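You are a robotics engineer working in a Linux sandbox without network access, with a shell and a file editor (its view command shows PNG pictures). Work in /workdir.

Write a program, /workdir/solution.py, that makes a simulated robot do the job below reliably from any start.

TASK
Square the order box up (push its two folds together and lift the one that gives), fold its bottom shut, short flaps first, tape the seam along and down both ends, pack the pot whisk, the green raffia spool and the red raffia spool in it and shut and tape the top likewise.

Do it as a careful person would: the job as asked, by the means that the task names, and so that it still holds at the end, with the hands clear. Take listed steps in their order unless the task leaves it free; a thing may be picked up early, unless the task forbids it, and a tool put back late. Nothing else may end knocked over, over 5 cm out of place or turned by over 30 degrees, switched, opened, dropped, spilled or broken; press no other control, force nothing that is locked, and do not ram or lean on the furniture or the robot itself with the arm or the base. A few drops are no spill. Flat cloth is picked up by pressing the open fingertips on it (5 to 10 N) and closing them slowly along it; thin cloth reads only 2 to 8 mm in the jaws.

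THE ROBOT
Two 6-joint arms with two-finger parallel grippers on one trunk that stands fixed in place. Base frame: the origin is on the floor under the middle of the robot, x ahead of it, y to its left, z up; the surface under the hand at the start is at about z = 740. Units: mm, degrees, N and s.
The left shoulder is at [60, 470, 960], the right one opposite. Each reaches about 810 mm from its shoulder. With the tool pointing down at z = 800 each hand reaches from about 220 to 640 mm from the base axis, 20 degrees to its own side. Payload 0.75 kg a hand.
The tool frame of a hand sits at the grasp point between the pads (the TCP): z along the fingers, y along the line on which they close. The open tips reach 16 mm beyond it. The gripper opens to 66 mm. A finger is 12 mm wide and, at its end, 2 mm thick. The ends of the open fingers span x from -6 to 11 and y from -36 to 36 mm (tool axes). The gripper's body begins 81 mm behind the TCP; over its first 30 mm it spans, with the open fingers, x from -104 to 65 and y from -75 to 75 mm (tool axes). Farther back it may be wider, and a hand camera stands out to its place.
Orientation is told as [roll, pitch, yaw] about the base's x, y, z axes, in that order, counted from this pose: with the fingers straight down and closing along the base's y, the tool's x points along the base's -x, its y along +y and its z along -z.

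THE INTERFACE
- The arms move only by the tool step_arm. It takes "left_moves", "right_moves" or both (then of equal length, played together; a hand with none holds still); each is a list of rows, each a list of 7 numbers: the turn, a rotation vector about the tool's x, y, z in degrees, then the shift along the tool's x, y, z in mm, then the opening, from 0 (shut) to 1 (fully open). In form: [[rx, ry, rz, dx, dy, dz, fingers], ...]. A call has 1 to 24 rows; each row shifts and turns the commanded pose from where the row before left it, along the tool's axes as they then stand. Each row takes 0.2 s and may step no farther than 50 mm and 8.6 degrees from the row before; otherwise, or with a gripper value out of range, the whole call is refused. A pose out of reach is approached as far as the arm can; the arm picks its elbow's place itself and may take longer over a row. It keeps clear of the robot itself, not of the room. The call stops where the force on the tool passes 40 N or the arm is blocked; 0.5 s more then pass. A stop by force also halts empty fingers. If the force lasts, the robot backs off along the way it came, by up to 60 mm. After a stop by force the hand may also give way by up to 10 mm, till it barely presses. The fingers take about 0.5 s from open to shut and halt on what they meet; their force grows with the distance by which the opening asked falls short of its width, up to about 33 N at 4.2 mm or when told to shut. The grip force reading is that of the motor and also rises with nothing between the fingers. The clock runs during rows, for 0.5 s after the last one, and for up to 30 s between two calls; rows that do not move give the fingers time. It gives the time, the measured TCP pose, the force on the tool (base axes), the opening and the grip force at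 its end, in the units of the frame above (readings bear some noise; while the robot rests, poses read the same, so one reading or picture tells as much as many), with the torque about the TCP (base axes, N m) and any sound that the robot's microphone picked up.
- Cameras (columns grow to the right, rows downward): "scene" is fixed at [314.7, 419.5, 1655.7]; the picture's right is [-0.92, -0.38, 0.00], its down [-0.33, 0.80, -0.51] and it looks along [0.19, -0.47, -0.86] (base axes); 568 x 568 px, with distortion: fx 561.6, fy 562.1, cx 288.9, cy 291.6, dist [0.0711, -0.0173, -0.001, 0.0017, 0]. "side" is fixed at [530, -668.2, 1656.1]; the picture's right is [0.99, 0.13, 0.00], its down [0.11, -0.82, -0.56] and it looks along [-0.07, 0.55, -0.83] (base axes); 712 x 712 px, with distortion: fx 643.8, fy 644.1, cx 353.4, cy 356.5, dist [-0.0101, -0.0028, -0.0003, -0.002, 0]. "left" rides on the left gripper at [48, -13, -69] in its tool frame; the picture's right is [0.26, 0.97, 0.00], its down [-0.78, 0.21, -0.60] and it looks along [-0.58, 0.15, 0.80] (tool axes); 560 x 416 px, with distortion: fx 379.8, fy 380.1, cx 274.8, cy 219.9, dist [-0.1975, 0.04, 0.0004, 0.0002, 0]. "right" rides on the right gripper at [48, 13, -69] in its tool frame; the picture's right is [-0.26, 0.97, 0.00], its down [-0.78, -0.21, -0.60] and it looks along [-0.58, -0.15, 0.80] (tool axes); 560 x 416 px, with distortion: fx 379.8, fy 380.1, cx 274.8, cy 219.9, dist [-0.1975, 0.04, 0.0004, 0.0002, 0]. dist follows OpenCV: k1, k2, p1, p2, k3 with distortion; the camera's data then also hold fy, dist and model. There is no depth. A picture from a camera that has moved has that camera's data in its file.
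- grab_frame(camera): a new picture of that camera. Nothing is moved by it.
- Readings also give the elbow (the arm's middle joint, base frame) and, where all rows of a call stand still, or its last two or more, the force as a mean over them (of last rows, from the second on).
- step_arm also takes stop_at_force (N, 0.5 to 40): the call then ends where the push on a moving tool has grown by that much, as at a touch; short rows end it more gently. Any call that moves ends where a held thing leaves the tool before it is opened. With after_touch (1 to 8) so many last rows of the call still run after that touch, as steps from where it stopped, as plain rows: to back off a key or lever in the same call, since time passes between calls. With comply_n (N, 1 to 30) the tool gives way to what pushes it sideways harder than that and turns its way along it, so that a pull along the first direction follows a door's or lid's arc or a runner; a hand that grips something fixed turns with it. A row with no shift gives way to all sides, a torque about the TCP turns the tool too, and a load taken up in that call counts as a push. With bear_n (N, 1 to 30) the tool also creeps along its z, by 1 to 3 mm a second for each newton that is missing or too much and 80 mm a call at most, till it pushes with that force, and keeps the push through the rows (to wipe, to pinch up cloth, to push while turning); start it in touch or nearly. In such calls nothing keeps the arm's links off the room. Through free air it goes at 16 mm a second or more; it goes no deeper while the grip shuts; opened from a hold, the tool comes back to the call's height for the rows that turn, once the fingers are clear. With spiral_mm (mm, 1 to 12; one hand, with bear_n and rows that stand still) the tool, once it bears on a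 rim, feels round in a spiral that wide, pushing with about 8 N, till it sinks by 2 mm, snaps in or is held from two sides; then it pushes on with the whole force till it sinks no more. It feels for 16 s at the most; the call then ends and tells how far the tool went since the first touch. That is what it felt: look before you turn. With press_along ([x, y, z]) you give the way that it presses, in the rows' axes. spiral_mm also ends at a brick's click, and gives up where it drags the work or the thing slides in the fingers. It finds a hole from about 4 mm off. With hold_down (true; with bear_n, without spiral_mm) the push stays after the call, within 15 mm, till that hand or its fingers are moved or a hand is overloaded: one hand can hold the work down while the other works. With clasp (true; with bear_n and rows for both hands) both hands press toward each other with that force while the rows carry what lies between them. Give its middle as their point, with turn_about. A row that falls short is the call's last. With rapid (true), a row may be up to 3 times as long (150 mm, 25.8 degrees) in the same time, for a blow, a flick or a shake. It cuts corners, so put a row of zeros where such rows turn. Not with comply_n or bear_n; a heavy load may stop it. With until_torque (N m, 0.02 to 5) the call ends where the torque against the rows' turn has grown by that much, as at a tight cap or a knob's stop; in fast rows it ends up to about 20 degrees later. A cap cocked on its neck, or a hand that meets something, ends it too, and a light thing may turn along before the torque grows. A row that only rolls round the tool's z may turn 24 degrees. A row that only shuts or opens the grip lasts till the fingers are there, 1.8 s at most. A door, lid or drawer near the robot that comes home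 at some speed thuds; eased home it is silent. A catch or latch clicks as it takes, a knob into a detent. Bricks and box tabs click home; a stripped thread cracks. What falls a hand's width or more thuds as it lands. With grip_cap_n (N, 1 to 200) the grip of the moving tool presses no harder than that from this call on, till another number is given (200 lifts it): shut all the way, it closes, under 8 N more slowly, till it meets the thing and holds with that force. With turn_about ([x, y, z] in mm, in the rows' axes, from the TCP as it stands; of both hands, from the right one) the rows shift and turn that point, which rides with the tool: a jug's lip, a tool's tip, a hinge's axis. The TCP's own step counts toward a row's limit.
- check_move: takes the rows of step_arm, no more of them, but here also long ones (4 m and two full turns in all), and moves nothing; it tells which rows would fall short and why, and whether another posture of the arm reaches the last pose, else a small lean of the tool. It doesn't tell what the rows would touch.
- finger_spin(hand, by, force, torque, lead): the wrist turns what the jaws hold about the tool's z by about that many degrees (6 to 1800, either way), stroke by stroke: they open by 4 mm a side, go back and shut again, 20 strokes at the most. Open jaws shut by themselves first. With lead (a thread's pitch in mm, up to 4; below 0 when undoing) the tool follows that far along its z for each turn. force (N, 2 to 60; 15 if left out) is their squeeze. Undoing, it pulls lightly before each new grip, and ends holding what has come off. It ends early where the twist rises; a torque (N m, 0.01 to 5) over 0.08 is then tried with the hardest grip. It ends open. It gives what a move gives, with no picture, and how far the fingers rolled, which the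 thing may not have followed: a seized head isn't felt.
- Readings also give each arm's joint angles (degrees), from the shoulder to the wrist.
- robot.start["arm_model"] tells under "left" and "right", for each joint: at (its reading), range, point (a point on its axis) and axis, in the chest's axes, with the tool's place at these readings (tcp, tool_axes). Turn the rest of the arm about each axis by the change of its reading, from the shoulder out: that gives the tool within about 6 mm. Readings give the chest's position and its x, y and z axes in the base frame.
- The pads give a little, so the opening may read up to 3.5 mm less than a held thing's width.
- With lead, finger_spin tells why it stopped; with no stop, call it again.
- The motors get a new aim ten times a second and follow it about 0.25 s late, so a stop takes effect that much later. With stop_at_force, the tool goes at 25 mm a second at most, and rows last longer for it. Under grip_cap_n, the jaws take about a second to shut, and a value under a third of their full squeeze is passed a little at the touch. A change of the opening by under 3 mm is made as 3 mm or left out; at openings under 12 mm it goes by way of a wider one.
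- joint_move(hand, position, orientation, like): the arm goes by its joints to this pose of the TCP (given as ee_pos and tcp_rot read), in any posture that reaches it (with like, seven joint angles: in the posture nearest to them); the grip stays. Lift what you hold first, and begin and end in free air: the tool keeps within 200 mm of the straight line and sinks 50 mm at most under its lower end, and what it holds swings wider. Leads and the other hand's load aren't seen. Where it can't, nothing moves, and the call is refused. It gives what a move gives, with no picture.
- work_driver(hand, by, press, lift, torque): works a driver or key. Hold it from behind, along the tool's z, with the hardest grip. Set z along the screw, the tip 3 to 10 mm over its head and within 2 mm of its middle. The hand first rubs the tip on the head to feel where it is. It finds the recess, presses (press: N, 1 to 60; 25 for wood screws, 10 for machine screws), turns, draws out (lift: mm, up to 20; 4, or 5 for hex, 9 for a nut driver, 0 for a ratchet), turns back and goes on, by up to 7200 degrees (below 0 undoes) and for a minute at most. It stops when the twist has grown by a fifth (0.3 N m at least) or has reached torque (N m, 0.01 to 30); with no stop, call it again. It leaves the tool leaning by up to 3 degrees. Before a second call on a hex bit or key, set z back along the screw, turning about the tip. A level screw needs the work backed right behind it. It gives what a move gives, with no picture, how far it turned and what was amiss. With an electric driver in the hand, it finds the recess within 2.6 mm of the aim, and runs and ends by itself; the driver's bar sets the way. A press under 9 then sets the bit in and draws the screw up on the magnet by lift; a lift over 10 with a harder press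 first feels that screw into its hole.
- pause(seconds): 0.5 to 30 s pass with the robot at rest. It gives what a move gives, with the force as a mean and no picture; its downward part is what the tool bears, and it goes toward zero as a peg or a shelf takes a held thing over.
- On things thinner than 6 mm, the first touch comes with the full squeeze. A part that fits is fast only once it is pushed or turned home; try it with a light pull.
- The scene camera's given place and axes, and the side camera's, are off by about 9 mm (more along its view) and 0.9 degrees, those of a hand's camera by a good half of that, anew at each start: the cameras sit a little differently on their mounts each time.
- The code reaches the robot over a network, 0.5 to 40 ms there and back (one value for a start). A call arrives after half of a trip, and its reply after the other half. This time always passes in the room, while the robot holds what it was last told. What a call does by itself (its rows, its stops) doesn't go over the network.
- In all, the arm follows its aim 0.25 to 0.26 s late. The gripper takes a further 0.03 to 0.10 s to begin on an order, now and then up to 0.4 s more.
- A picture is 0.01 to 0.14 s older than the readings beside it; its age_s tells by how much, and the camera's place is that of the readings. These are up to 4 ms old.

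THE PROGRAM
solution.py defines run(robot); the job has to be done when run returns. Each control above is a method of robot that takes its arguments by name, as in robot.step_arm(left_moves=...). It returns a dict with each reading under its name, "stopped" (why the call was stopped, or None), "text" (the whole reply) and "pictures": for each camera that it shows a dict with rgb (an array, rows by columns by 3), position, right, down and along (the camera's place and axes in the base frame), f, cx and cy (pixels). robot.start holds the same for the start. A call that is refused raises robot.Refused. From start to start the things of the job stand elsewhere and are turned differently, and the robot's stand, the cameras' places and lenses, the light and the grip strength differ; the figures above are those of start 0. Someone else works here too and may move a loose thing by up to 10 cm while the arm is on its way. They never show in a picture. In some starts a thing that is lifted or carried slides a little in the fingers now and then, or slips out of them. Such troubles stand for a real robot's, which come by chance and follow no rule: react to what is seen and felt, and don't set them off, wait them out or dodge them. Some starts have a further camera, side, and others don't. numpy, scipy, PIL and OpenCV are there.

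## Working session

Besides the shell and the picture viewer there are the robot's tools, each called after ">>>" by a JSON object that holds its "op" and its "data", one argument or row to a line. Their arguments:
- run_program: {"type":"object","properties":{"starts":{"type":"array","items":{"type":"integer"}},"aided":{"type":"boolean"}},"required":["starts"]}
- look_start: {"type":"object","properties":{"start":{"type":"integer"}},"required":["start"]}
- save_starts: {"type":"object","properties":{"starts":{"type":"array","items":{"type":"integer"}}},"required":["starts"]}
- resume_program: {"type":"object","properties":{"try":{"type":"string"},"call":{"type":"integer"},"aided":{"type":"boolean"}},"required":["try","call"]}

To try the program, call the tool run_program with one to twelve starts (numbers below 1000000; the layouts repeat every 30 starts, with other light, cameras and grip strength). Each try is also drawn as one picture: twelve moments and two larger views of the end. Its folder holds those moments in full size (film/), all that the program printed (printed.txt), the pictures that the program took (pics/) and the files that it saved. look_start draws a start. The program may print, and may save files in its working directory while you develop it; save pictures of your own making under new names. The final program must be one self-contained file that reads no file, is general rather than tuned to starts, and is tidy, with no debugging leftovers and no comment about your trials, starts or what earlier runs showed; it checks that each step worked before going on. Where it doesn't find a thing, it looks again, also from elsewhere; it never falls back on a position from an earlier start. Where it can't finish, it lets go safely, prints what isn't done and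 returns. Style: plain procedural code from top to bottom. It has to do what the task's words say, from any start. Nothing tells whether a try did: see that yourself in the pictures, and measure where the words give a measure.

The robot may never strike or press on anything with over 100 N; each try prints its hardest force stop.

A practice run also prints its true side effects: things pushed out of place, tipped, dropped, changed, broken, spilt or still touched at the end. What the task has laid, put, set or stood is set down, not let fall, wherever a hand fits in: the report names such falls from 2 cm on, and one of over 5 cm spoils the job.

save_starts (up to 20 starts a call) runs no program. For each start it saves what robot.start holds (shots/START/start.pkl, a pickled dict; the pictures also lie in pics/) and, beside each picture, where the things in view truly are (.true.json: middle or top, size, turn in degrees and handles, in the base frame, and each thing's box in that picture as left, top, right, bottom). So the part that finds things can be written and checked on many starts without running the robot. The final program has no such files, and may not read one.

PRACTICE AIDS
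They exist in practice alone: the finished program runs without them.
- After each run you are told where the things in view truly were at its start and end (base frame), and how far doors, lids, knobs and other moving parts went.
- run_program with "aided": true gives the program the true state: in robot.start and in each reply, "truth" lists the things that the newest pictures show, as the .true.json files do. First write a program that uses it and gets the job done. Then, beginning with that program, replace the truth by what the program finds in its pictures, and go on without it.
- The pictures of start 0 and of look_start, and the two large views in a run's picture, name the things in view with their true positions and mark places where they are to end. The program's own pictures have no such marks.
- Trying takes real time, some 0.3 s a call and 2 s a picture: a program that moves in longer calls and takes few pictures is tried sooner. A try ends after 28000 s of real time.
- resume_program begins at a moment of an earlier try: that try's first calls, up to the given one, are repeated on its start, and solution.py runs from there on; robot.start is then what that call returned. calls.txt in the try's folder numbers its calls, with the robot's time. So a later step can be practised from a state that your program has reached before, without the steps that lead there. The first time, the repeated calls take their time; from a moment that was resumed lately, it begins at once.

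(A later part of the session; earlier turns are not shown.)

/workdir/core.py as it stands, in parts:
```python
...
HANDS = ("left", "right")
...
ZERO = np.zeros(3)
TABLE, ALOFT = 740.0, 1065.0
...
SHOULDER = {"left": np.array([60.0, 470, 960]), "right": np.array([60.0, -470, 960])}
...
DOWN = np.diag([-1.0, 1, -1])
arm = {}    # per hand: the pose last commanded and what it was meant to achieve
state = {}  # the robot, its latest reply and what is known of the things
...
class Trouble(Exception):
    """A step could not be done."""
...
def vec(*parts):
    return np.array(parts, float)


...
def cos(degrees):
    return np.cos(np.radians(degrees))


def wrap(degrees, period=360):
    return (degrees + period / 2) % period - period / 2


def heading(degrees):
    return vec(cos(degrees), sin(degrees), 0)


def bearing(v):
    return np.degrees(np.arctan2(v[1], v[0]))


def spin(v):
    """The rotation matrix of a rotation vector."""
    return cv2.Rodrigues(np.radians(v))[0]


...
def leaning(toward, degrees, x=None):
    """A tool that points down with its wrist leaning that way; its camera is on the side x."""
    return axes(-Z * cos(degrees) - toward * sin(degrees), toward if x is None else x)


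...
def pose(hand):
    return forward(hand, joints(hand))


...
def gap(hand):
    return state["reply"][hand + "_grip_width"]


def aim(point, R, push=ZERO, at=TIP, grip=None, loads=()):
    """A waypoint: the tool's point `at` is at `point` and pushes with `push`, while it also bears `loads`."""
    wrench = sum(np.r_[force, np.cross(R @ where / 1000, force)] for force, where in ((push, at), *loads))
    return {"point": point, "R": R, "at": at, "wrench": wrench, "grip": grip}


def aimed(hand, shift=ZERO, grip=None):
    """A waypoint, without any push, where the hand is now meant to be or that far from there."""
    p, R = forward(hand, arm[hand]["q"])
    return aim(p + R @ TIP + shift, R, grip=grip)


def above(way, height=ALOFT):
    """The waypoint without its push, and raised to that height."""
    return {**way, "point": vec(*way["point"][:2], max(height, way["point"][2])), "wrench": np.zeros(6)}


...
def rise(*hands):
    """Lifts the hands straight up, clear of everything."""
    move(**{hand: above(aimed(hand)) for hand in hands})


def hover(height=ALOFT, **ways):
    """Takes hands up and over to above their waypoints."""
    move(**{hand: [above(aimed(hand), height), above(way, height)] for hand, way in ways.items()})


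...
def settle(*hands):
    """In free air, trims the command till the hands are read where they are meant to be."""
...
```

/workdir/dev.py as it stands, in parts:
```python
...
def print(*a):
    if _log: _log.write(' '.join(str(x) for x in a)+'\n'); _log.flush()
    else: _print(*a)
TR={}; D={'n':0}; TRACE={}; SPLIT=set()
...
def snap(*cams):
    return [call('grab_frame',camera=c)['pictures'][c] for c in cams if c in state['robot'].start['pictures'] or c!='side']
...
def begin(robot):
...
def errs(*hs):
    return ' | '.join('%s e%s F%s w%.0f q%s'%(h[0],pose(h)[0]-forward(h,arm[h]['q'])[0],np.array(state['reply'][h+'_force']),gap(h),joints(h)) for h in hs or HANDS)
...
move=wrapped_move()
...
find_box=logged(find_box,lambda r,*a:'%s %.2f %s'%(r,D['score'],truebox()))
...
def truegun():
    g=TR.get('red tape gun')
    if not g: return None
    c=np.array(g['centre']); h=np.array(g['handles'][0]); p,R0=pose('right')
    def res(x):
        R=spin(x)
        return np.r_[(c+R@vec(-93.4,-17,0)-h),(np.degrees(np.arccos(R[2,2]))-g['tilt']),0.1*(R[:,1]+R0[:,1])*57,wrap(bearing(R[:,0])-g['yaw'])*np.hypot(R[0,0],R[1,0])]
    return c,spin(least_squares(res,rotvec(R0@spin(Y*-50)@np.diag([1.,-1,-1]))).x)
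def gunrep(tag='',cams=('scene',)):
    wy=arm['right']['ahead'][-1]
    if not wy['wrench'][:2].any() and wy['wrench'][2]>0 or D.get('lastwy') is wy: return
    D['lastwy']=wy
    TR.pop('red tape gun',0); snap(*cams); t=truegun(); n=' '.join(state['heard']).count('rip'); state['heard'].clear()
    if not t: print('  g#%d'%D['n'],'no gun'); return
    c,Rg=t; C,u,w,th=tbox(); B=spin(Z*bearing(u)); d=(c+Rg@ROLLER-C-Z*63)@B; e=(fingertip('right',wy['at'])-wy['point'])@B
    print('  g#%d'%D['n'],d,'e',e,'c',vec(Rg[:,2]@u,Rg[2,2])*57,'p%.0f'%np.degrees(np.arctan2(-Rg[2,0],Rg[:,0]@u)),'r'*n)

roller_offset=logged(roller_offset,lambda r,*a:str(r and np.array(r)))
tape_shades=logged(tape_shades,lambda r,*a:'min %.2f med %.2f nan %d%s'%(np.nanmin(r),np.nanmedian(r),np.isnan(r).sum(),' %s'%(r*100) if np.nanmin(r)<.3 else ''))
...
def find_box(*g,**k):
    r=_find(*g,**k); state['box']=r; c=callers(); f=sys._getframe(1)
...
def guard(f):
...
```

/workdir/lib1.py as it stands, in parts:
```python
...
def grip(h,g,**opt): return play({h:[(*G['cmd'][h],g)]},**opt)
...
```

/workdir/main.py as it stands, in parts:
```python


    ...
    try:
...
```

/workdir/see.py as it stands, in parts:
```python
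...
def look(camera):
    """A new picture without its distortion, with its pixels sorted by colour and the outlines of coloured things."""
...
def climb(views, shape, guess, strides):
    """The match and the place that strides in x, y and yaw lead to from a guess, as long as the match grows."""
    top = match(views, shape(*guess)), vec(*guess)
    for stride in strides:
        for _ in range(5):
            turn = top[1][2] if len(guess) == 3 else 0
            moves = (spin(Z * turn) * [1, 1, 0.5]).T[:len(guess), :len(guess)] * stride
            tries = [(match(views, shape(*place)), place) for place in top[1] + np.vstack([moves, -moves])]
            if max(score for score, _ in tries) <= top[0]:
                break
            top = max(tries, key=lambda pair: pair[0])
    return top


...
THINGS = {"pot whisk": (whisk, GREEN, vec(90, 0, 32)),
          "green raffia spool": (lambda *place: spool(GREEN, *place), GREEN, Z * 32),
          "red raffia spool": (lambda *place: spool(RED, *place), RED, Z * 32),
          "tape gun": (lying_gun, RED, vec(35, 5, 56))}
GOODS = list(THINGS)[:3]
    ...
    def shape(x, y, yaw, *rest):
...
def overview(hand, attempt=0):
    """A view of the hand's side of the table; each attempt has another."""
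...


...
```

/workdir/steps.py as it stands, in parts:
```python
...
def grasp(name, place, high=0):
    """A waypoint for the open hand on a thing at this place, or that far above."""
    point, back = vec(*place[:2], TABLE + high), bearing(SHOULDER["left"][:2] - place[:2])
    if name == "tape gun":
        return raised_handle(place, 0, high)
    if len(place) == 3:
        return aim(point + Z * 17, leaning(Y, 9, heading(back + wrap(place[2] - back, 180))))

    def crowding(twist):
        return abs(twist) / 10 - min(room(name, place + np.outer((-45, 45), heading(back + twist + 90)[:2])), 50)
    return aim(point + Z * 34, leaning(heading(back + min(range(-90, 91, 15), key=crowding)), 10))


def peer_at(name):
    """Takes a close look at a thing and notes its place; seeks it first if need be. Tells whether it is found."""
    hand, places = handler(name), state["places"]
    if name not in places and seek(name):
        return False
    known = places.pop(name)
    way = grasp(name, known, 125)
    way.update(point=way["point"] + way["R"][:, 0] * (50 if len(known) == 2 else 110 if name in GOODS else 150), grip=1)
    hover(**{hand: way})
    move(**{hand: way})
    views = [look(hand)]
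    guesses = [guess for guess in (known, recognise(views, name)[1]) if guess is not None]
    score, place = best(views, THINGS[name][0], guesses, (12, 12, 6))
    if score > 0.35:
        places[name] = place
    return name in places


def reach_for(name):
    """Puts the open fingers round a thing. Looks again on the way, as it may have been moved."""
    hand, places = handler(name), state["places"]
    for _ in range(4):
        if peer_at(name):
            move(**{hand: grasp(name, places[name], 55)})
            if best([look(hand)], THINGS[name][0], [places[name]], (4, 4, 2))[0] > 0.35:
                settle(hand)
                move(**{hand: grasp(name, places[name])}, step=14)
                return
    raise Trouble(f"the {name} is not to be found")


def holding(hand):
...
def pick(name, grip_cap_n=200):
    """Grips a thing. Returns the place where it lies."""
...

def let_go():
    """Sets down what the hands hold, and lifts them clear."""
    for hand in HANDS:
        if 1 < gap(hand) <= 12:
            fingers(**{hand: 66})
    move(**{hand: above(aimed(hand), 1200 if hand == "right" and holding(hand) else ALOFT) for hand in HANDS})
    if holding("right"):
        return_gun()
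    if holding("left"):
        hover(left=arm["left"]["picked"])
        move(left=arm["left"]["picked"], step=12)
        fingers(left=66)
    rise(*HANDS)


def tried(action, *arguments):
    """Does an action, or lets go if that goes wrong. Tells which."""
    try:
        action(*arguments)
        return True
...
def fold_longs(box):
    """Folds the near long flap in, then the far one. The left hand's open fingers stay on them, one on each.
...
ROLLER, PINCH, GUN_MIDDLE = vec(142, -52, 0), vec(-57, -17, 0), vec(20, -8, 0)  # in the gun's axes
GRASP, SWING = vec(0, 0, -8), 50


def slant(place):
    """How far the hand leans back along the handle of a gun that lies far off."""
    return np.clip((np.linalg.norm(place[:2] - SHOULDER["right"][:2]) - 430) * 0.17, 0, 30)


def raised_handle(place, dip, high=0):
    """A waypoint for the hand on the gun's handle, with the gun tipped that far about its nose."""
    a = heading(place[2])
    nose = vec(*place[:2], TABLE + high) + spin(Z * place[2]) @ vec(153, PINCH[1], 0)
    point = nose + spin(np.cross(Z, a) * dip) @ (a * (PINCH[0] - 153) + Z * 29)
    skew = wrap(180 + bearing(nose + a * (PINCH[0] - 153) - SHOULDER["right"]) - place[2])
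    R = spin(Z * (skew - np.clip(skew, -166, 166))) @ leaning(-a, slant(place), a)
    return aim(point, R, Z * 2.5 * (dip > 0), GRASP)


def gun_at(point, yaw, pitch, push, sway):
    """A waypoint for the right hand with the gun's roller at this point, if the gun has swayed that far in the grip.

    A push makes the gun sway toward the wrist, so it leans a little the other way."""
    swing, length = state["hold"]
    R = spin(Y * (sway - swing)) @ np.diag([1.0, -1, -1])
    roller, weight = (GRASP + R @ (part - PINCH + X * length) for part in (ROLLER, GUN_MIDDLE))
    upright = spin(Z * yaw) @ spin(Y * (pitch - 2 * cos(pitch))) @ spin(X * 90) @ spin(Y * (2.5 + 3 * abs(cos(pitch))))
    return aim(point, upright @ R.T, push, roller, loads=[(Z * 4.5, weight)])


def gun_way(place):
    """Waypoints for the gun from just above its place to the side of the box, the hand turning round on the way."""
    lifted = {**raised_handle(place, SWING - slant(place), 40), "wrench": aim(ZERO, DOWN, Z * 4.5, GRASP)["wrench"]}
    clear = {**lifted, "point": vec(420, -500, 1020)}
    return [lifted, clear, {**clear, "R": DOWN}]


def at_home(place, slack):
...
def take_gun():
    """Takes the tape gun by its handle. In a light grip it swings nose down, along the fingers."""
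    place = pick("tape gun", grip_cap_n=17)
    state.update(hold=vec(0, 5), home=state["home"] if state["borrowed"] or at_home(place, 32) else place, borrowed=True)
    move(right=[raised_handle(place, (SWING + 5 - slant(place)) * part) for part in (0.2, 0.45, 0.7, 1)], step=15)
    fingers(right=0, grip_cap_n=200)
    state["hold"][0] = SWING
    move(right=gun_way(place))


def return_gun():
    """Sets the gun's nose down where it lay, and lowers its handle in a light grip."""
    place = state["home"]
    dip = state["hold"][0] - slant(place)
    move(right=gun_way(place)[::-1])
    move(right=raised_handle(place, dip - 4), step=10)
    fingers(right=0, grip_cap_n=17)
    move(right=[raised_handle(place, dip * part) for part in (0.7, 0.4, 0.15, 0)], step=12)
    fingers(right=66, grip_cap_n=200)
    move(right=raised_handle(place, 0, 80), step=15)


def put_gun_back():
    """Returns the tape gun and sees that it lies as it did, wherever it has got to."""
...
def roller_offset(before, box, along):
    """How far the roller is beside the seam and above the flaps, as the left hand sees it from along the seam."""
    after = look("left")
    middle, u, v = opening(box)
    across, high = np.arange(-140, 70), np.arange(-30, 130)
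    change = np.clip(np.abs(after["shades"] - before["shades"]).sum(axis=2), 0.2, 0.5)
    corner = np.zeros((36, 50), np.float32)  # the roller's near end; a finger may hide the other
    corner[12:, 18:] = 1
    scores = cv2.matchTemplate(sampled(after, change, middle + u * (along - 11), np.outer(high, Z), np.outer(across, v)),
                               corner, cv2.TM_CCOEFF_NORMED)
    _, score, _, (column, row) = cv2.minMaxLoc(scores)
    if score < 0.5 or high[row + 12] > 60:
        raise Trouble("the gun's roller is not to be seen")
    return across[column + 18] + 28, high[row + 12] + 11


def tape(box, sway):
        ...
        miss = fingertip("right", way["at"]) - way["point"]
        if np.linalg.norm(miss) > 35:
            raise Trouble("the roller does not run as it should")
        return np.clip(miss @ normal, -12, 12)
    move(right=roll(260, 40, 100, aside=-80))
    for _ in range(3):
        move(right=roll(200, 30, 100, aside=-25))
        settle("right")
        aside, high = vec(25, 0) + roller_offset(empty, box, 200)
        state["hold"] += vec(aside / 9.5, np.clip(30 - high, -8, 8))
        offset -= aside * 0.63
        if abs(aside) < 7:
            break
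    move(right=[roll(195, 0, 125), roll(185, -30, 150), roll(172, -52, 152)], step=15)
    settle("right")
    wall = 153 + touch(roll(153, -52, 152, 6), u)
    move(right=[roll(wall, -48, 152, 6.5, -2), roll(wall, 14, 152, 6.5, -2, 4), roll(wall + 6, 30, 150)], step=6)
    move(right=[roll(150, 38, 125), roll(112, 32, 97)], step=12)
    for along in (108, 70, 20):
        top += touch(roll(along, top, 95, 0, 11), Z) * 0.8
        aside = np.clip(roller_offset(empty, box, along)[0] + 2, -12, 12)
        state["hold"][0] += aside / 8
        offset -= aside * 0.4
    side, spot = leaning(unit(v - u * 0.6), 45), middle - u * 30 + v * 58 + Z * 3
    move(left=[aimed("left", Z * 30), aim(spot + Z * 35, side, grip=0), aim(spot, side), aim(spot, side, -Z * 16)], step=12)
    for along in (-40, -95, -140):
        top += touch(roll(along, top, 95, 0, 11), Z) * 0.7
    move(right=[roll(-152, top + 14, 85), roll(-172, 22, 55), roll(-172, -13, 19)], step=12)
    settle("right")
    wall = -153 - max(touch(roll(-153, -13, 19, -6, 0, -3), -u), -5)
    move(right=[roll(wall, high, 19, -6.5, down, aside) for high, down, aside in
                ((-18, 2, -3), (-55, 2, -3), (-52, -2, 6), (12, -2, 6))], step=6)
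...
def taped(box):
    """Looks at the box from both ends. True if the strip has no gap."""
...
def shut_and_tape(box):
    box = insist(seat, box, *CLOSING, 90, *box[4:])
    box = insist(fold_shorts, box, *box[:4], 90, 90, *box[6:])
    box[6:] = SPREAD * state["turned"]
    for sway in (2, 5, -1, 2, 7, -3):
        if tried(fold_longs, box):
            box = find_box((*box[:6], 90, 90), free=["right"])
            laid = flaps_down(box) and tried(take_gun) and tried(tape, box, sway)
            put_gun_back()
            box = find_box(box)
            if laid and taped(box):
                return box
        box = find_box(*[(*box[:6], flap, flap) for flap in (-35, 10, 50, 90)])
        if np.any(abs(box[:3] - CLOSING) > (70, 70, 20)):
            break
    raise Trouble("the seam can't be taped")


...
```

```bash
cd /workdir
python3 - <<'E'
s=open('dev.py').read()
s=s.replace("""'p%.0f'%np.degrees(np.arctan2(-Rg[2,0],Rg[:,0]@u)),'r'*n)""","""'p%.0f'%np.degrees(np.arctan2(-Rg[2,0],Rg[:,0]@u)),'r'*n,griprep(c,Rg))
def griprep(c,Rg):
    p,R=pose('right'); M=R.T@Rg
    return 'sw%.0f tw%.0f ro%.0f (%s) w%.1f'%(np.degrees(np.arctan2(M[2,0],M[0,0])),M[1,0]*57,M[1,2]*57,' '.join('%.0f'%x for x in (c+Rg@PINCH-p)@R),gap('right'))""")
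open('dev.py','w').write(s)
E
cat > e1.py <<'E'
TRACE['touch']=gunrep
def rep(tag):
    TR.pop('red tape gun',0); snap('scene','right'); t=truegun(); print(tag,griprep(*t) if t else 'no gun',state['reply']['right_gripper_force'])
_f=fingers
def fingers(grip_cap_n=None,**o):
    _f(grip_cap_n,**o)
    if o.get('right')==0 and grip_cap_n and D.get('rep'): rep(' grip %d'%grip_cap_n)
def go(robot):
    begin(robot); box=state['box']
    for z in (0,4,-4):
        GRASP[2]=z; print('GRASP',z)
        D['rep']=1; take_gun(); D['rep']=0; rep(' lifted')
        tried(tape,box,2); put_gun_back(); box=find_box(box); taped(box)
        if z!=-4: fold_longs(box); box=find_box((*box[:6],90,90),free=['right'])
run=guard(go)
E
./mk see.py steps.py main.py dev.py e1.py
```

```text
(no output)
```

>>> {"op": "resume_program", "data": {
  "try": "100_start21",
  "call": 194,
  "aided": true
}}

```text
start 21: the program ran to its end; ended at 562 s after 145 calls; force stops 0; side effects: none; picture: runs/101_start21/film.png
truly, at the start (base frame, mm): order box middle [462.0, -169.0, 742.0], turned -106.0 degrees; pot whisk middle [421.0, 66.0, 764.0], turned -80.0 degrees; order box inside top [409.0, -153.0, 818.0], turned -106.0 degrees; green raffia spool middle [369.0, 306.0, 768.0], turned -77.0 degrees; red raffia spool middle [524.0, 221.0, 768.0], turned 72.0 degrees; order box front bottom flap middle [367.0, -141.0, 742.0], turned to 0.0 degrees (shut 90.0, open 0.0); order box left bottom flap middle [388.0, -82.0, 748.0], turned to 0.0 degrees (shut 90.0, open 0.0); order box back bottom flap middle [324.0, -284.0, 751.0], turned to 0.0 degrees (shut 90.0, open 0.0); order box left wall middle [479.0, -108.0, 748.0], turned to 2.0 degrees (shut 90.0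, open 0.0); order box back wall middle [419.0, -312.0, 751.0], turned to 178.0 degrees (shut 90.0, open 0.0); order box right bottom flap middle [311.0, -346.0, 744.0], turned to -0.0 degrees (shut 90.0, open 0.0); order box left top flap middle [570.0, -135.0, 748.0], turned to 0.0 degrees (shut 90.0, open 0.0); order box front top flap middle [556.0, -196.0, 742.0], turned to 0.0 degrees (shut 90.0, open 0.0); order box right wall middle [402.0, -373.0, 744.0], turned to 2.0 degrees (shut 90.0, open 0.0); order box back top flap middle [514.0, -340.0, 751.0], turned to 0.0 degrees (shut 90.0, open 0.0); order box right top flap middle [493.0, -399.0, 744.0], turned to -0.0 degrees (shut 90.0, open 0.0)
truly, at the end (base frame, mm): order box middle [329.0, -194.0, 876.0], turned -47.0 degrees; pot whisk middle [457.0, 159.0, 765.0], turned -89.0 degrees; order box inside top [385.0, -141.0, 931.0], turned -47.0 degrees; green raffia spool middle [369.0, 306.0, 768.0], turned -77.0 degrees; red raffia spool middle [449.0, 261.0, 768.0], turned 63.0 degrees; order box left bottom flap middle [317.0, -71.0, 932.0], turned to 91.6 degrees (shut 90.0, open 0.0); order box front bottom flap middle [357.0, -168.0, 937.0], turned to 90.4 degrees (shut 90.0, open 0.0); order box back bottom flap middle [418.0, -120.0, 937.0], turned to 90.4 degrees (shut 90.0, open 0.0); order box left wall middle [292.0, -42.0, 876.0], turned to 87.4 degrees (shut 90.0, open 0.0); order box right bottom flap middle [458.0, -216.0, 931.0], turned to 93.0 degrees (shut 90.0, open 0.0); order box back wall middle [445.0, -94.0, 876.0], turned to 92.6 degrees (shut 90.0, open 0.0); order box right wall middle [483.0, -245.0, 876.0], turned to 87.4 degrees (shut 90.0, open 0.0); order box left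 top flap middle [292.0, -42.0, 782.0], turned to 0.0 degrees (shut 90.0, open 0.0); order box front top flap middle [329.0, -194.0, 778.0], turned to 0.6 degrees (shut 90.0, open 0.0); order box back top flap middle [445.0, -94.0, 778.0], turned to 0.2 degrees (shut 90.0, open 0.0); order box right top flap middle [483.0, -245.0, 782.0], turned to -0.0 degrees (shut 90.0, open 0.0)
truly, parts that move: order box front bottom flap turns from 90 (shut) to 0 (open) degrees: 0 at the start, 0 to 90.4 on the way, 90.4 at the end; order box left bottom flap turns from 90 (shut) to 0 (open) degrees: 0 at the start, -11.8 to 154 on the way, 91.6 at the end; order box back bottom flap turns from 90 (shut) to 0 (open) degrees: 0 at the start, -15.4 to 90.4 on the way, 90.4 at the end; order box left wall turns from 90 (shut) to 0 (open) degrees: 2 at the start, 2 to 135 on the way, 87.4 at the end; order box back wall turns from 90 (shut) to 0 (open) degrees: 178 at the start, 45 to 178 on the way, 92.6 at the end; order box right bottom flap turns from 90 (shut) to 0 (open) degrees: -0 at the start, -13.1 to 156.5 on the way, 93 at the end; order box left top flap turns from 90 (shut) to 0 (open) degrees: 0 at the start, 0 to 0 on the way, 0 at the end; order box front top flap turns from 90 (shut) to 0 (open) degrees: 0 at the start, -2.7 to 2.7 on the way, 0.6 at the end
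```

```bash
cd /workdir; ./L 200 | grep -v "heard: rip" | sed -E 's/ +/ /g' | cut -c1-170
```

```text
101_start21

resumed 100_start21/state/330.8.pkl shut_and_tape 0.3
GRASP 0
#202 reach_for tape 0.74 [498 -587 33] err [-2 3]
 grip 17 sw4 tw1 ro0 (-1 2 -2) w22.0 17.3
 grip 200 sw51 tw-1 ro1 (10 2 -0) w21.8 28.4
 lifted sw51 tw0 ro-0 (7 -2 -1) w21.8 28.9
#220 roller_offset [-31 31]
 g#226 [153 -4 -56] e [-1 -0 -3] c [-6 -3] p153 r sw50 tw-1 ro0 (8 -0 -3) w21.8
 g#230 [111 -9 11] e [1 -4 -2] c [-3 -2] p96 rr sw50 tw0 ro-0 (9 -3 -3) w21.8
#231 roller_offset [-6 10]
 g#233 [72 -7 11] e [2 -4 -1] c [-2 -2] p97 r sw49 tw1 ro-2 (9 -3 -4) w21.8
#234 roller_offset [-4 11]
 g#236 [21 -2 12] e [2 -2 -1] c [-5 -2] p97 r sw49 tw1 ro1 (8 -3 -4) w21.8
#237 roller_offset [-2 11]
 g#240 [-41 -2 11] e [-1 -2 -1] c [-3 -2] p97 rr sw49 tw1 ro-1 (8 -3 -5) w21.8
 g#242 [-96 3 11] e [1 -0 -1] c [-3 -3] p98 rr sw49 tw1 ro-1 (8 -4 -5) w21.8
 g#244 [-149 -0 3] e [-8 -6 -8] c [-4 -1] p98 r sw48 tw2 ro1 (8 -4 -5) w21.8
 g#250 [-154 6 -19] e [1 2 -0] c [5 -4] p21 r sw49 tw4 ro0 (12 -7 -2) w22.1
 #252 tape:1225 heard: snap
go@269 #269 [386 -145 -47 89 90 90 90 90] 0.90 T[387 -145 876] -47 th 88 bot 91 93 90 90 top 0 0 0 0
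#272 tape_shades min 0.15 med 0.50 nan 0 [47 49 50 52 52 54 53 53 52 52 54 50 50 50 50 36 31 25 19 15]
#273 tape_shades min 0.11 med 0.53 nan 0 [60 62 60 59 60 59 57 56 54 52 53 51 52 52 50 12 12 11 11 12]
go@294 #294 [385 -146 -46 89 90 90 90 90] 0.86 T[385 -147 876] -47 th 88 bot 91 93 90 90 top 0 0 2 -1
GRASP 4
#303 reach_for tape 0.76 [488 -579 36] err [-3 4]
 grip 17 sw2 tw2 ro-0 (0 2 -0) w22.1 17.3
 grip 200 sw52 tw-0 ro1 (10 2 1) w21.8 28.4
 lifted sw52 tw0 ro2 (7 -2 1) w21.8 29.2
#320 roller_offset [-21 27]
 g#326 [153 1 -55] e [-3 -2 -4] c [-6 -5] p153 rrrr sw54 tw-0 ro-1 (10 -1 2) w21.8
 g#330 [111 -7 11] e [2 -9 -4] c [1 -6] p96 rr sw55 tw0 ro-2 (11 -3 2) w21.8
#331 roller_offset [-4 -2]
 g#333 [70 -4 12] e [3 -9 -2] c [-1 -6] p96 r sw55 tw1 ro-1 (10 -3 1) w21.8
#334 roller_offset [-2 -4]
 g#336 [18 -3 13] e [2 -9 -1] c [-2 -6] p97 r sw55 tw1 ro1 (10 -3 1) w21.8
tape: the gun's roller is not to be seen
 #339 return_gun:1120 heard: snap, thud | stopped in row 11 (right hand): the held thing left the tool;

 File "solution.py", line 790, in tried
 let_go()
 ~~~~~~^^
 File "solution.py", line 775, in let_go
 return_gun()
 ~~~~~~~~~~^^
 File "solution.py", line 1120, in return_gun
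 move(right=gun_way(place)[::-1])
 ~~~~^^^^^^^^^^^^^^^^^^^^^^^^^^^^
 File "solution.py", line 1481, in wrapped
 _move(step,turn,**ways)
 ~~~~~^^^^^^^^^^^^^^^^^^
 File "solution.py", line 281, in move
 stopped = play(route(ways, step * pace, turn * pace))
 File "solution.py", line 1474, in play
 return _play(plan,**o)
 File "solution.py", line 248, in play
 raise Trouble("a held thing has slipped out of the fingers")
<run_path>.Trouble: a held thing has slipped out of the fingers

END T[387 -144 876] yaw -47 wz 100 th 87 bot 91 93 90 90 top 0 0 0 0 t 562.0
```

```bash
cd /workdir; ./V 3 420 101_21:337,334,331:r; ls runs/101_start21/film; python3 - <<'E'
import cv2,glob,numpy as np
a=cv2.imread('/workdir/v/a.png'); f=sorted(glob.glob('/workdir/runs/101_start21/film/*'))
b=np.hstack([cv2.resize(cv2.imread(x),(420,360)) for x in f[-3:]])
w=min(a.shape[1],b.shape[1]); cv2.imwrite('/workdir/v/a.png',np.vstack([a[:,:w],b[:,:w]]))
E
```

```text
00_0s.png
01_38s.png
02_91s.png
03_130s.png
04_187s.png
05_274s.png
06_375s.png
07_402s.png
08_462s.png
09_515s.png
10_552s.png
11_562s.png
```

View /workdir/v/a.png

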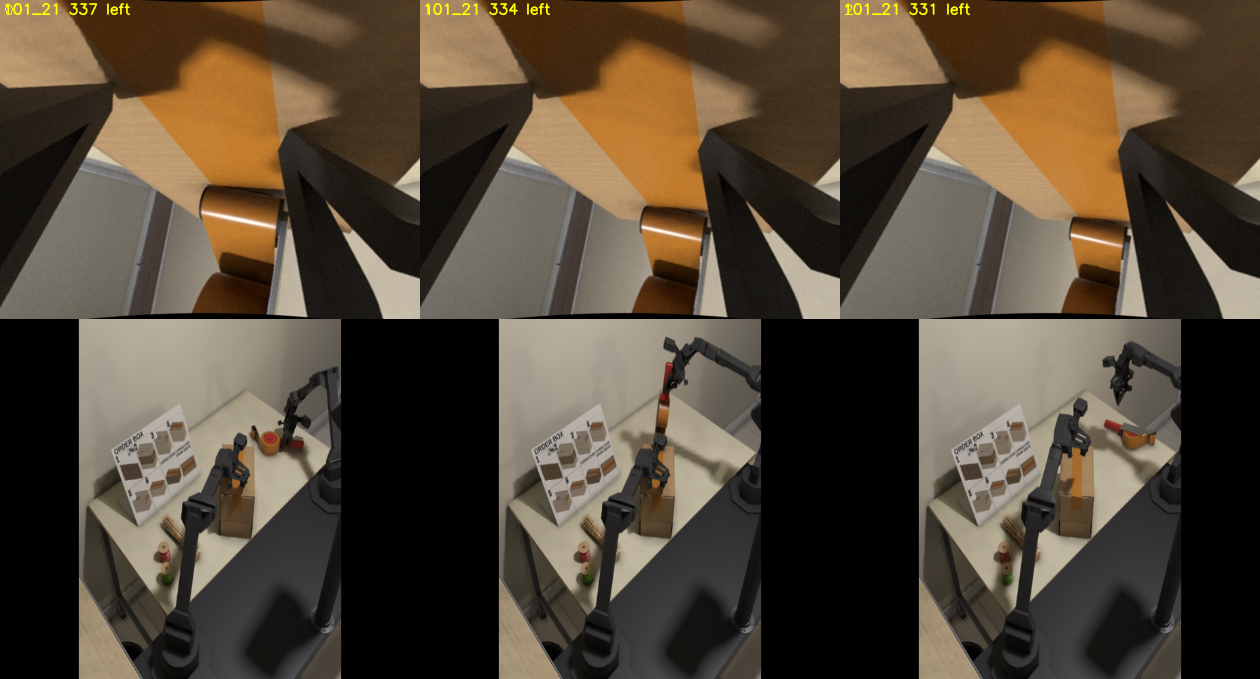

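```bash
cd /workdir; cp steps.py old/steps_100.py; python3 - <<'E'
s=open('steps.py').read()
def rep(a,b,n=1):
    global s
    assert s.count(a)>=1,a
    s=s.replace(a,b)
rep("""GRASP, SWING = vec(0, 0, -8), 50


def slant(place):
    \"\"\"How far the hand leans back along the handle of a gun that lies far off.\"\"\"
    return np.clip((np.linalg.norm(place[:2] - SHOULDER["right"][:2]) - 430) * 0.17, 0, 30)


def raised_handle(place, dip, high=0):
    \"\"\"A waypoint for the hand on the gun's handle, with the gun tipped that far about its nose.\"\"\"
    a = heading(place[2])
    nose = vec(*place[:2], TABLE + high) + spin(Z * place[2]) @ vec(153, PINCH[1], 0)
    point = nose + spin(np.cross(Z, a) * dip) @ (a * (PINCH[0] - 153) + Z * 29)
    skew = wrap(180 + bearing(nose + a * (PINCH[0] - 153) - SHOULDER["right"]) - place[2])
    R = spin(Z * (skew - np.clip(skew, -166, 166))) @ leaning(-a, slant(place), a)
    return aim(point, R, Z * 2.5 * (dip > 0), GRASP)
""","""SWING, REAR = 50, 60  # how far the gun hangs down from square to the fingers; the handle's end, behind the usual pinch
BESIDE = vec(420, -500, 1180)  # where the hand has room to turn the gun round


def slant(place):
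    \"\"\"How far the hand leans back along the handle of a gun that lies far off.\"\"\"
    out = place[:2] - SHOULDER["right"][:2]
    return np.clip((np.linalg.norm(out) - 430) * 0.17, 0, 30) * np.clip(2 * cos(place[2] - bearing(out)), -1, 1)


def raised_handle(place, dip, high=0, back=0, facing=0):
    \"\"\"A waypoint for the hand on the gun's handle, with the gun tipped that far about its nose.\"\"\"
    a, length = heading(place[2]), 153 - PINCH[0] + back
    nose = vec(*place[:2], TABLE + high) + spin(Z * place[2]) @ vec(153, PINCH[1], 0)
    point = nose + spin(np.cross(Z, a) * dip) @ (Z * 29 - a * length)
    skew = wrap(180 + facing + bearing(nose - a * length - SHOULDER["right"]) - place[2])
    R = spin(Z * (skew - np.clip(skew, -166, 166))) @ leaning(-a, slant(place), a * cos(facing))
    return aim(point, R, Z * 2.5 * (dip > 0), ZERO)
""")
rep("""    \"\"\"A waypoint for the right hand with the gun's roller at this point, if the gun has swayed that far in the grip.

    A push makes the gun sway toward the wrist, so it leans a little the other way.\"\"\"
""","""    \"\"\"A waypoint for the right hand with the gun's roller at this point, if the gun has swayed that far in the grip.\"\"\"
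""")
rep("(GRASP + R @ (part - PINCH + X * length) for","(R @ (part - PINCH + X * length) for")
rep("@ spin(X * 90) @ spin(Y * (2.5 + 3 * abs(cos(pitch))))","@ spin(X * 90)")
rep("""    lifted = {**raised_handle(place, SWING - slant(place), 40), "wrench": aim(ZERO, DOWN, Z * 4.5, GRASP)["wrench"]}
    clear = {**lifted, "point": vec(420, -500, 1020)}
    return [lifted, clear, {**clear, "R": DOWN}]
""","""    swing, length = state["hold"]
    lifted = raised_handle(place, swing - slant(place), 40, length)
    ways = ((lifted["point"], lifted["R"]), (vec(*lifted["point"][:2], 1130), lifted["R"]), (BESIDE, lifted["R"]), (BESIDE, DOWN))
    return [aim(point, R, Z * 4.5, ZERO) for point, R in ways]
""")
rep("""    state["hold"][0] = SWING
    move(right=gun_way(place))

""","""    state["hold"][0] = SWING
    move(right=gun_way(place))


def take_upturned_gun():
    \"\"\"Takes a gun that has fallen on its back by the end of its handle, and lets it swing through the fingers.\"\"\"
    place = pick("upturned tape gun", grip_cap_n=17)
    state["hold"] = vec(SWING + 5, REAR)
    ways = [raised_handle(place, dip, high, REAR, 180) for dip, high in ((15, 0), (35, 0), (55, 0), (65, 170))]
    move(right=ways + [aim(BESIDE, R, Z * 4.5, ZERO) for R in (DOWN, leaning(-X, 45))], step=15, turn=5)
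    fingers(right=0, grip_cap_n=200)

""")
rep("""    place = state["home"]
    dip = state["hold"][0] - slant(place)
    move(right=gun_way(place)[::-1])
    move(right=raised_handle(place, dip - 4), step=10)
    fingers(right=0, grip_cap_n=17)
    move(right=[raised_handle(place, dip * part) for part in (0.7, 0.4, 0.15, 0)], step=12)
    fingers(right=66, grip_cap_n=200)
    move(right=raised_handle(place, 0, 80), step=15)
""","""    place, (swing, length) = state["home"], state["hold"]
    dip = swing - slant(place)
    move(right=gun_way(place)[::-1])
    move(right=raised_handle(place, dip - 4, 0, length), step=10)
    fingers(right=0, grip_cap_n=17)
    move(right=[raised_handle(place, dip * part, 0, length) for part in (0.7, 0.4, 0.15, 0)], step=12)
    fingers(right=66, grip_cap_n=200)
    move(right=aimed("right", Z * 80), step=15)
    state["places"]["tape gun"] = place
""")
rep("""    for _ in range(4):
        if holding("right"):
            tried(return_gun)
            state["places"]["tape gun"] = state["home"]
        if state["borrowed"] and peer_at("tape gun") and at_home(state["places"]["tape gun"], 26):
            state["borrowed"] = False
        if not state["borrowed"]:
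            return
        tried(take_gun)
""","""    for _ in range(5):
        if holding("right"):
            tried(return_gun)
        found = state["borrowed"] and (peer_at("tape gun") or peer_at("tape gun"))
        state["borrowed"] &= not (found and at_home(state["places"]["tape gun"], 26))
        if not state["borrowed"]:
            return
        tried(take_gun if found else take_upturned_gun)
""")
rep("""    if name == "tape gun":
        return raised_handle(place, 0, high)
""","""    if name not in GOODS:
        return raised_handle(place, 0, high) if name == "tape gun" else raised_handle(place, 0, high - 3, REAR, 180)
""")
rep("""    way.update(point=way["point"] + way["R"][:, 0] * (50 if len(known) == 2 else 110 if name in GOODS else 150), grip=1)
""","""    aside = {"tape gun": 150, "upturned tape gun": 0}.get(name, 50 if len(known) == 2 else 110)
    way.update(point=way["point"] + way["R"][:, 0] * aside, grip=1)
""")
rep("""def let_go():
    \"\"\"Sets down what the hands hold, and lifts them clear.\"\"\"
    for hand in HANDS:
        if 1 < gap(hand) <= 12:
            fingers(**{hand: 66})
    move(**{hand: above(aimed(hand), 1200 if hand == "right" and holding(hand) else ALOFT) for hand in HANDS})
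    if holding("right"):
        return_gun()
    if holding("left"):
        hover(left=arm["left"]["picked"])
        move(left=arm["left"]["picked"], step=12)
        fingers(left=66)
    rise(*HANDS)
""","""def let_go():
    \"\"\"Sets down what the hands hold, and lifts them clear.\"\"\"
    for _ in range(3):
        try:
            for hand in HANDS:
                if 1 < gap(hand) <= 12:
                    fingers(**{hand: 66})
            move(**{hand: above(aimed(hand), 1200 if hand == "right" and holding(hand) else ALOFT) for hand in HANDS})
            if holding("right"):
                return_gun()
            if holding("left"):
                hover(left=arm["left"]["picked"])
                move(left=arm["left"]["picked"], step=12)
                fingers(left=66)
            return rise(*HANDS)
        except Trouble as trouble:
            print(f"let_go: {trouble}")
    raise Trouble("the hands can't be got clear")
""")
rep("""    if score < 0.5 or high[row + 12] > 60:
        raise Trouble("the gun's roller is not to be seen")
    return across[column + 18] + 28, high[row + 12] + 11
""","""    return vec(across[column + 18] + 28, high[row + 12] + 11) if score > 0.5 and high[row + 12] < 60 else None
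""")
rep("""        aside, high = vec(25, 0) + roller_offset(empty, box, 200)
        state["hold"] += vec(aside / 9.5, np.clip(30 - high, -8, 8))
""","""        seen = roller_offset(empty, box, 200)
        if seen is None:
            raise Trouble("the gun's roller is not to be seen")
        aside = seen[0] + 25
        state["hold"] += vec(aside / 9.5, np.clip(30 - seen[1], -8, 8))
""")
rep("""        aside = np.clip(roller_offset(empty, box, along)[0] + 2, -12, 12)
        state["hold"][0] += aside / 8
        offset -= aside * 0.4
""","""        seen = roller_offset(empty, box, along)
        aside = 0 if seen is None else np.clip(seen[0] + 2, -12, 12)
        state["hold"][0] += aside / 9.5
        offset -= aside * 0.4
""")
rep("for sway in (2, 5, -1, 2, 7, -3):","for sway in (0, 3, -3, 0, 5, -5):")
open('steps.py','w').write(s)
d=open('dev.py').read()
d=d.replace("lambda r,*a:str(r and np.array(r))","lambda r,*a:str(r)")
open('dev.py','w').write(d)
E
cat > e1.py <<'E'
TRACE['touch']=gunrep
def rep(tag):
    TR.pop('red tape gun',0); snap('scene'); t=truegun(); g=TR.get('red tape gun'); print(tag,g and (g['centre'],g['yaw'],g['tilt'],g['handles'][0]),errs('right'))
_f=fingers
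def fingers(grip_cap_n=None,**o):
    _f(grip_cap_n,**o)
    if 'right' in o and D.get('rep'): rep(' grip %s %s'%(grip_cap_n,o))
def trueplace():
    snap('scene'); g=TR['red tape gun']; h=np.array(g['handles'][0]); return vec(*(h-spin(Z*g['yaw'])@vec(-93.4,-17,0))[:2],g['yaw'])
def reach_true(name):
    pl=trueplace(); print('true place',pl); state['places'][name]=pl
    w=grasp(name,pl,125); w['grip']=1; hover(right=w); move(right=w); look('right')
    move(right=grasp(name,pl,55)); look('right'); settle('right'); move(right=grasp(name,pl),step=14)
THINGS['upturned tape gun']=THINGS['tape gun']
def go(robot):
    global reach_for
    begin(robot); box=state['box']; state.update(home=state['places']['tape gun'],borrowed=True); real=reach_for; reach_for=reach_true; D['rep']=1
    take_upturned_gun(); return_gun(); rep('flipped')
    for k in range(5): hover(right=overview('right',k)); look('right')
    take_upturned_gun(); return_gun(); rep('back'); reach_for=real; D['rep']=0
    put_gun_back(); take_gun(); tried(tape,box,0); put_gun_back(); box=find_box(box); taped(box)
run=guard(go)
E
./mk see.py steps.py main.py dev.py e1.py
```

```text
(no output)
```

>>> {"op": "resume_program", "data": {
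  "try": "100_start21",
  "call": 194,
  "aided": true
}}

```text
start 21: the program ran to its end; ended at 462 s after 75 calls; force stops 0; side effects: order box back bottom is still touched; order box front bottom is still touched; picture: runs/102_start21/film.png
truly, at the start (base frame, mm): order box middle [462.0, -169.0, 742.0], turned -106.0 degrees; pot whisk middle [421.0, 66.0, 764.0], turned -80.0 degrees; order box inside top [409.0, -153.0, 818.0], turned -106.0 degrees; green raffia spool middle [369.0, 306.0, 768.0], turned -77.0 degrees; red raffia spool middle [524.0, 221.0, 768.0], turned 72.0 degrees; order box front bottom flap middle [367.0, -141.0, 742.0], turned to 0.0 degrees (shut 90.0, open 0.0); order box left bottom flap middle [388.0, -82.0, 748.0], turned to 0.0 degrees (shut 90.0, open 0.0); order box back bottom flap middle [324.0, -284.0, 751.0], turned to 0.0 degrees (shut 90.0, open 0.0); order box left wall middle [479.0, -108.0, 748.0], turned to 2.0 degrees (shut 90.0, open 0.0); order box back wall middle [419.0, -312.0, 751.0], turned to 178.0 degrees (shut 90.0, open 0.0); order box right bottom flap middle [311.0, -346.0, 744.0], turned to -0.0 degrees (shut 90.0, open 0.0); order box left top flap middle [570.0, -135.0, 748.0], turned to 0.0 degrees (shut 90.0, open 0.0); order box front top flap middle [556.0, -196.0, 742.0], turned to 0.0 degrees (shut 90.0, open 0.0); order box right wall middle [402.0, -373.0, 744.0], turned to 2.0 degrees (shut 90.0, open 0.0); order box back top flap middle [514.0, -340.0, 751.0], turned to 0.0 degrees (shut 90.0, open 0.0); order box right top flap middle [493.0, -399.0, 744.0], turned to -0.0 degrees (shut 90.0, open 0.0)
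truly, at the end (base frame, mm): order box middle [330.0, -197.0, 876.0], turned -47.0 degrees; pot whisk middle [457.0, 159.0, 765.0], turned -89.0 degrees; order box inside top [386.0, -145.0, 931.0], turned -47.0 degrees; green raffia spool middle [369.0, 306.0, 768.0], turned -77.0 degrees; red raffia spool middle [449.0, 261.0, 768.0], turned 63.0 degrees; order box left bottom flap middle [318.0, -74.0, 932.0], turned to 91.6 degrees (shut 90.0, open 0.0); order box front bottom flap middle [358.0, -171.0, 940.0], turned to 85.5 degrees (shut 90.0, open 0.0); red tape gun middle [508.0, -584.0, 769.0], turned 31.0 degrees; order box back bottom flap middle [419.0, -123.0, 939.0], turned to 86.8 degrees (shut 90.0, open 0.0); order box left wall middle [293.0, -45.0, 876.0], turned to 87.5 degrees (shut 90.0, open 0.0); order box back wall middle [447.0, -97.0, 876.0], turned to 92.5 degrees (shut 90.0, open 0.0); order box right bottom flap middle [458.0, -220.0, 931.0], turned to 93.1 degrees (shut 90.0, open 0.0); order box left top flap middle [293.0, -45.0, 782.0], turned to 0.0 degrees (shut 90.0, open 0.0); order box front top flap middle [330.0, -197.0, 778.0], turned to 0.1 degrees (shut 90.0, open 0.0); order box back top flap middle [446.0, -97.0, 778.0], turned to 0.6 degrees (shut 90.0, open 0.0); order box right wall middle [483.0, -249.0, 876.0], turned to 87.5 degrees (shut 90.0, open 0.0)
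truly, parts that move: order box front bottom flap turns from 90 (shut) to 0 (open) degrees: 0 at the start, 0 to 90.3 on the way, 85.5 at the end; order box left bottom flap turns from 90 (shut) to 0 (open) degrees: 0 at the start, 0 to 91.7 on the way, 91.6 at the end; order box back bottom flap turns from 90 (shut) to 0 (open) degrees: 0 at the start, 0 to 90.4 on the way, 86.8 at the end; order box left wall turns from 90 (shut) to 0 (open) degrees: 2 at the start, 2 to 87.6 on the way, 87.5 at the end; order box back wall turns from 90 (shut) to 0 (open) degrees: 178 at the start, 92.4 to 178 on the way, 92.5 at the end; order box right bottom flap turns from 90 (shut) to 0 (open) degrees: -0 at the start, -0 to 93.1 on the way, 93.1 at the end; order box left top flap turns from 90 (shut) to 0 (open) degrees: 0 at the start, 0 to 0 on the way, 0 at the end; order box front top flap turns from 90 (shut) to 0 (open) degrees: 0 at the start, 0 to 1.6 on the way, 0.1 at the end
```

```bash
cd /workdir; ./L 240 | grep -v "heard: rip" | sed -E 's/ +/ /g' | cut -c1-200
```

```text
102_start21

resumed 100_start21/state/330.8.pkl shut_and_tape 0.4
true place [501 -591 31]
 grip 17 {'right': 0} ([500.0, -590.0, 769.0], 31.0, 0, [428.0, -652.0, 769.0]) r e[-4 4 -2] F[-3 2 1] w22 q[-31 29 111 7 39 -68]
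 grip 200 {'right': 0} ([465.0, -482.0, 1054.0], 0.0, 80, [448.0, -500.0, 1146.0]) r e[2 3 -4] F[9 0 3] w22 q[-7 -24 103 6 58 -9]
 grip 17 {'right': 0} ([583.0, -572.0, 854.0], 32.0, 139, [514.0, -593.0, 916.0]) r e[0 3 0] F[6 -2 -4] w22 q[-18 20 83 4 76 131]
 grip 200 {'right': 66} ([528.0, -606.0, 767.0], 30.0, 176, [438.0, -638.0, 761.0]) r e[-3 3 -0] F[2 -1 4] w66 q[-30 27 113 6 38 116]
flipped ([528.0, -606.0, 767.0], 30.0, 176, [438.0, -638.0, 761.0]) r e[-4 1 -2] F[1 -1 -7] w66 q[-30 17 111 4 51 118]
true place [510 -577 30]
 grip 17 {'right': 0} ([528.0, -606.0, 767.0], 31.0, 176, [439.0, -640.0, 761.0]) r e[-0 -1 2] F[0 0 3] w22 q[-29 28 111 8 38 -66]
 grip 200 {'right': 0} ([463.0, -518.0, 1050.0], 2.0, 103, [441.0, -501.0, 1141.0]) r e[4 1 -1] F[9 0 -0] w22 q[-7 -24 102 6 58 -9]
 grip 17 {'right': 0} ([571.0, -552.0, 864.0], 29.0, 45, [521.0, -599.0, 931.0]) r e[1 -4 8] F[0 -0 2] w22 q[-19 19 83 3 75 131]
 grip 200 {'right': 66} ([507.0, -584.0, 769.0], 30.0, 0, [435.0, -646.0, 769.0]) r e[-1 -2 -0] F[2 -1 3] w66 q[-31 28 112 6 38 115]
back ([507.0, -584.0, 769.0], 30.0, 0, [435.0, -646.0, 769.0]) r e[1 -1 -0] F[2 -1 -6] w66 q[-31 18 109 5 52 116]
#267 reach_for tape 0.77 [504 -580 31] err [-3 4]
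 #269 take_gun:1117 stopped in row 6 (right hand): the held thing left the tool;
lution.py", line 1117, in take_gun
 move(right=[raised_handle(place, (SWING + 5 - slant(place)) * part) for part in (0.2, 0.45, 0.7, 1)], step=15)
 ~~~~^^^^^^^^^^^^^^^^^^^^^^^^^^^^^^^^^^^^^^^^^^^^^^^^^^^^^^^^^^^^^^^^^^^^^^^^^^^^^^^^^^^^^^^^^^^^^^^^^^^^^^^^^^
 File "solution.py", line 1499, in wrapped
 _move(step,turn,**ways)
 ~~~~~^^^^^^^^^^^^^^^^^^
 File "solution.py", line 281, in move
 stopped = play(route(ways, step * pace, turn * pace))
 File "solution.py", line 1492, in play
 return _play(plan,**o)
 File "solution.py", line 248, in play
 raise Trouble("a held thing has slipped out of the fingers")
<run_path>.Trouble: a held thing has slipped out of the fingers

END T[388 -147 876] yaw -47 wz 100 th 88 bot 91 93 85 86 top 0 0 0 0 t 461.9
```

```bash
cd /workdir; tail -8 runs/102_start21/calls.txt | tr '\n' '|'; echo; sed -n '366,372p;175,182p;270,277p;417,424p' runs/100_start18/calls.txt | tr '\n' '|'; echo; sed -n '199,209p;300,309p' runs/101_start21/calls.txt | tr '\n' '|'; echo; grep -l "left the tool" runs/*/log.txt | tr '\n' ' '; grep -h -B1 "left the tool" runs/0*/log.txt | cut -c1-170; python3 - <<'E'
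import cv2,glob,numpy as np
f=sorted(glob.glob('/workdir/runs/102_start21/film/*')); print(f[-4:])
cv2.imwrite('/workdir/v/a.png',np.hstack([cv2.imread(x) for x in f[-2:]]))
E
```

```text
262 452.7 s step_arm|263 452.7 s grab_frame|264 455.4 s step_arm|265 455.4 s grab_frame|266 456.3 s step_arm|267 457.7 s step_arm|268 459.8 s step_arm|269 461.9 s step_arm|
175 311.1 s step_arm|176 311.9 s step_arm|177 312.6 s step_arm|178 313.9 s step_arm|179 316.6 s step_arm|180 320.6 s step_arm|181 321.9 s step_arm|182 327.3 s step_arm|270 484.5 s step_arm|271 484.5 s grab_frame|272 485.4 s step_arm|273 486.7 s step_arm|274 489.4 s step_arm|275 492.8 s step_arm|276 494.0 s step_arm|277 499.4 s step_arm|366 654.4 s grab_frame|367 657.6 s step_arm|368 657.6 s grab_frame|369 659.2 s step_arm|370 661.8 s step_arm|371 664.4 s step_arm|372 666.8 s step_arm|417 737.1 s grab_frame|418 738.0 s step_arm|419 738.7 s step_arm|420 740.1 s step_arm|421 742.7 s step_arm|422 746.1 s step_arm|423 746.8 s step_arm|424 752.3 s step_arm|
199 343.2 s step_arm|200 343.2 s grab_frame|201 344.2 s step_arm|202 345.6 s step_arm|203 347.9 s step_arm|204 347.9 s grab_frame|205 347.9 s grab_frame|206 351.5 s step_arm|207 352.8 s step_arm|208 352.8 s grab_frame|209 352.8 s grab_frame|300 510.2 s grab_frame|301 511.1 s step_arm|302 511.8 s step_arm|303 513.2 s step_arm|304 515.3 s step_arm|305 515.3 s grab_frame|306 515.3 s grab_frame|307 518.9 s step_arm|308 520.2 s step_arm|309 520.2 s grab_frame|
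runs/048_start7/log.txt runs/049_start27/log.txt runs/076_start3/log.txt runs/100_start18/log.txt runs/101_start21/log.txt runs/102_start21/log.txt       roller uvz [141 -30 7] rel [4 16 19] pinch [-66 -7 6] c [-66 -73 17]
   #150 stopped in row 19 (left hand): the held thing left the tool; the commanded pose is now the measured one
--
      roller uvz [385 236 -42] rel [-5 36 -10] pinch [-83 -18 20] c [58 -4 81]
   #18 stopped in row 1 (right hand): the held thing left the tool; the commanded pose is now the measured one
--
   #383 tape:1177 heard: snap
   #388 return_gun:1085 stopped in row 5 (right hand): the held thing left the tool; 
['/workdir/runs/102_start21/film/08_421s.png', '/workdir/runs/102_start21/film/09_439s.png', '/workdir/runs/102_start21/film/10_441s.png', '/workdir/runs/102_start21/film/11_462s.png']
```

```bash
cd /workdir; ls runs/102_start21/data | grep right | tr '\n' ' '; ./V 4 400 102_21:$(ls runs/102_start21/data | grep right | sed -n '3p;4p;5p;6p;8p;9p' | cut -c1-3 | tr '\n' ',' | sed 's/,$//'):rc
```

```text
198_right.pkl 200_right.pkl 224_right.pkl 226_right.pkl 228_right.pkl 230_right.pkl 232_right.pkl 236_right.pkl 238_right.pkl 260_right.pkl 263_right.pkl 265_right.pkl 
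```

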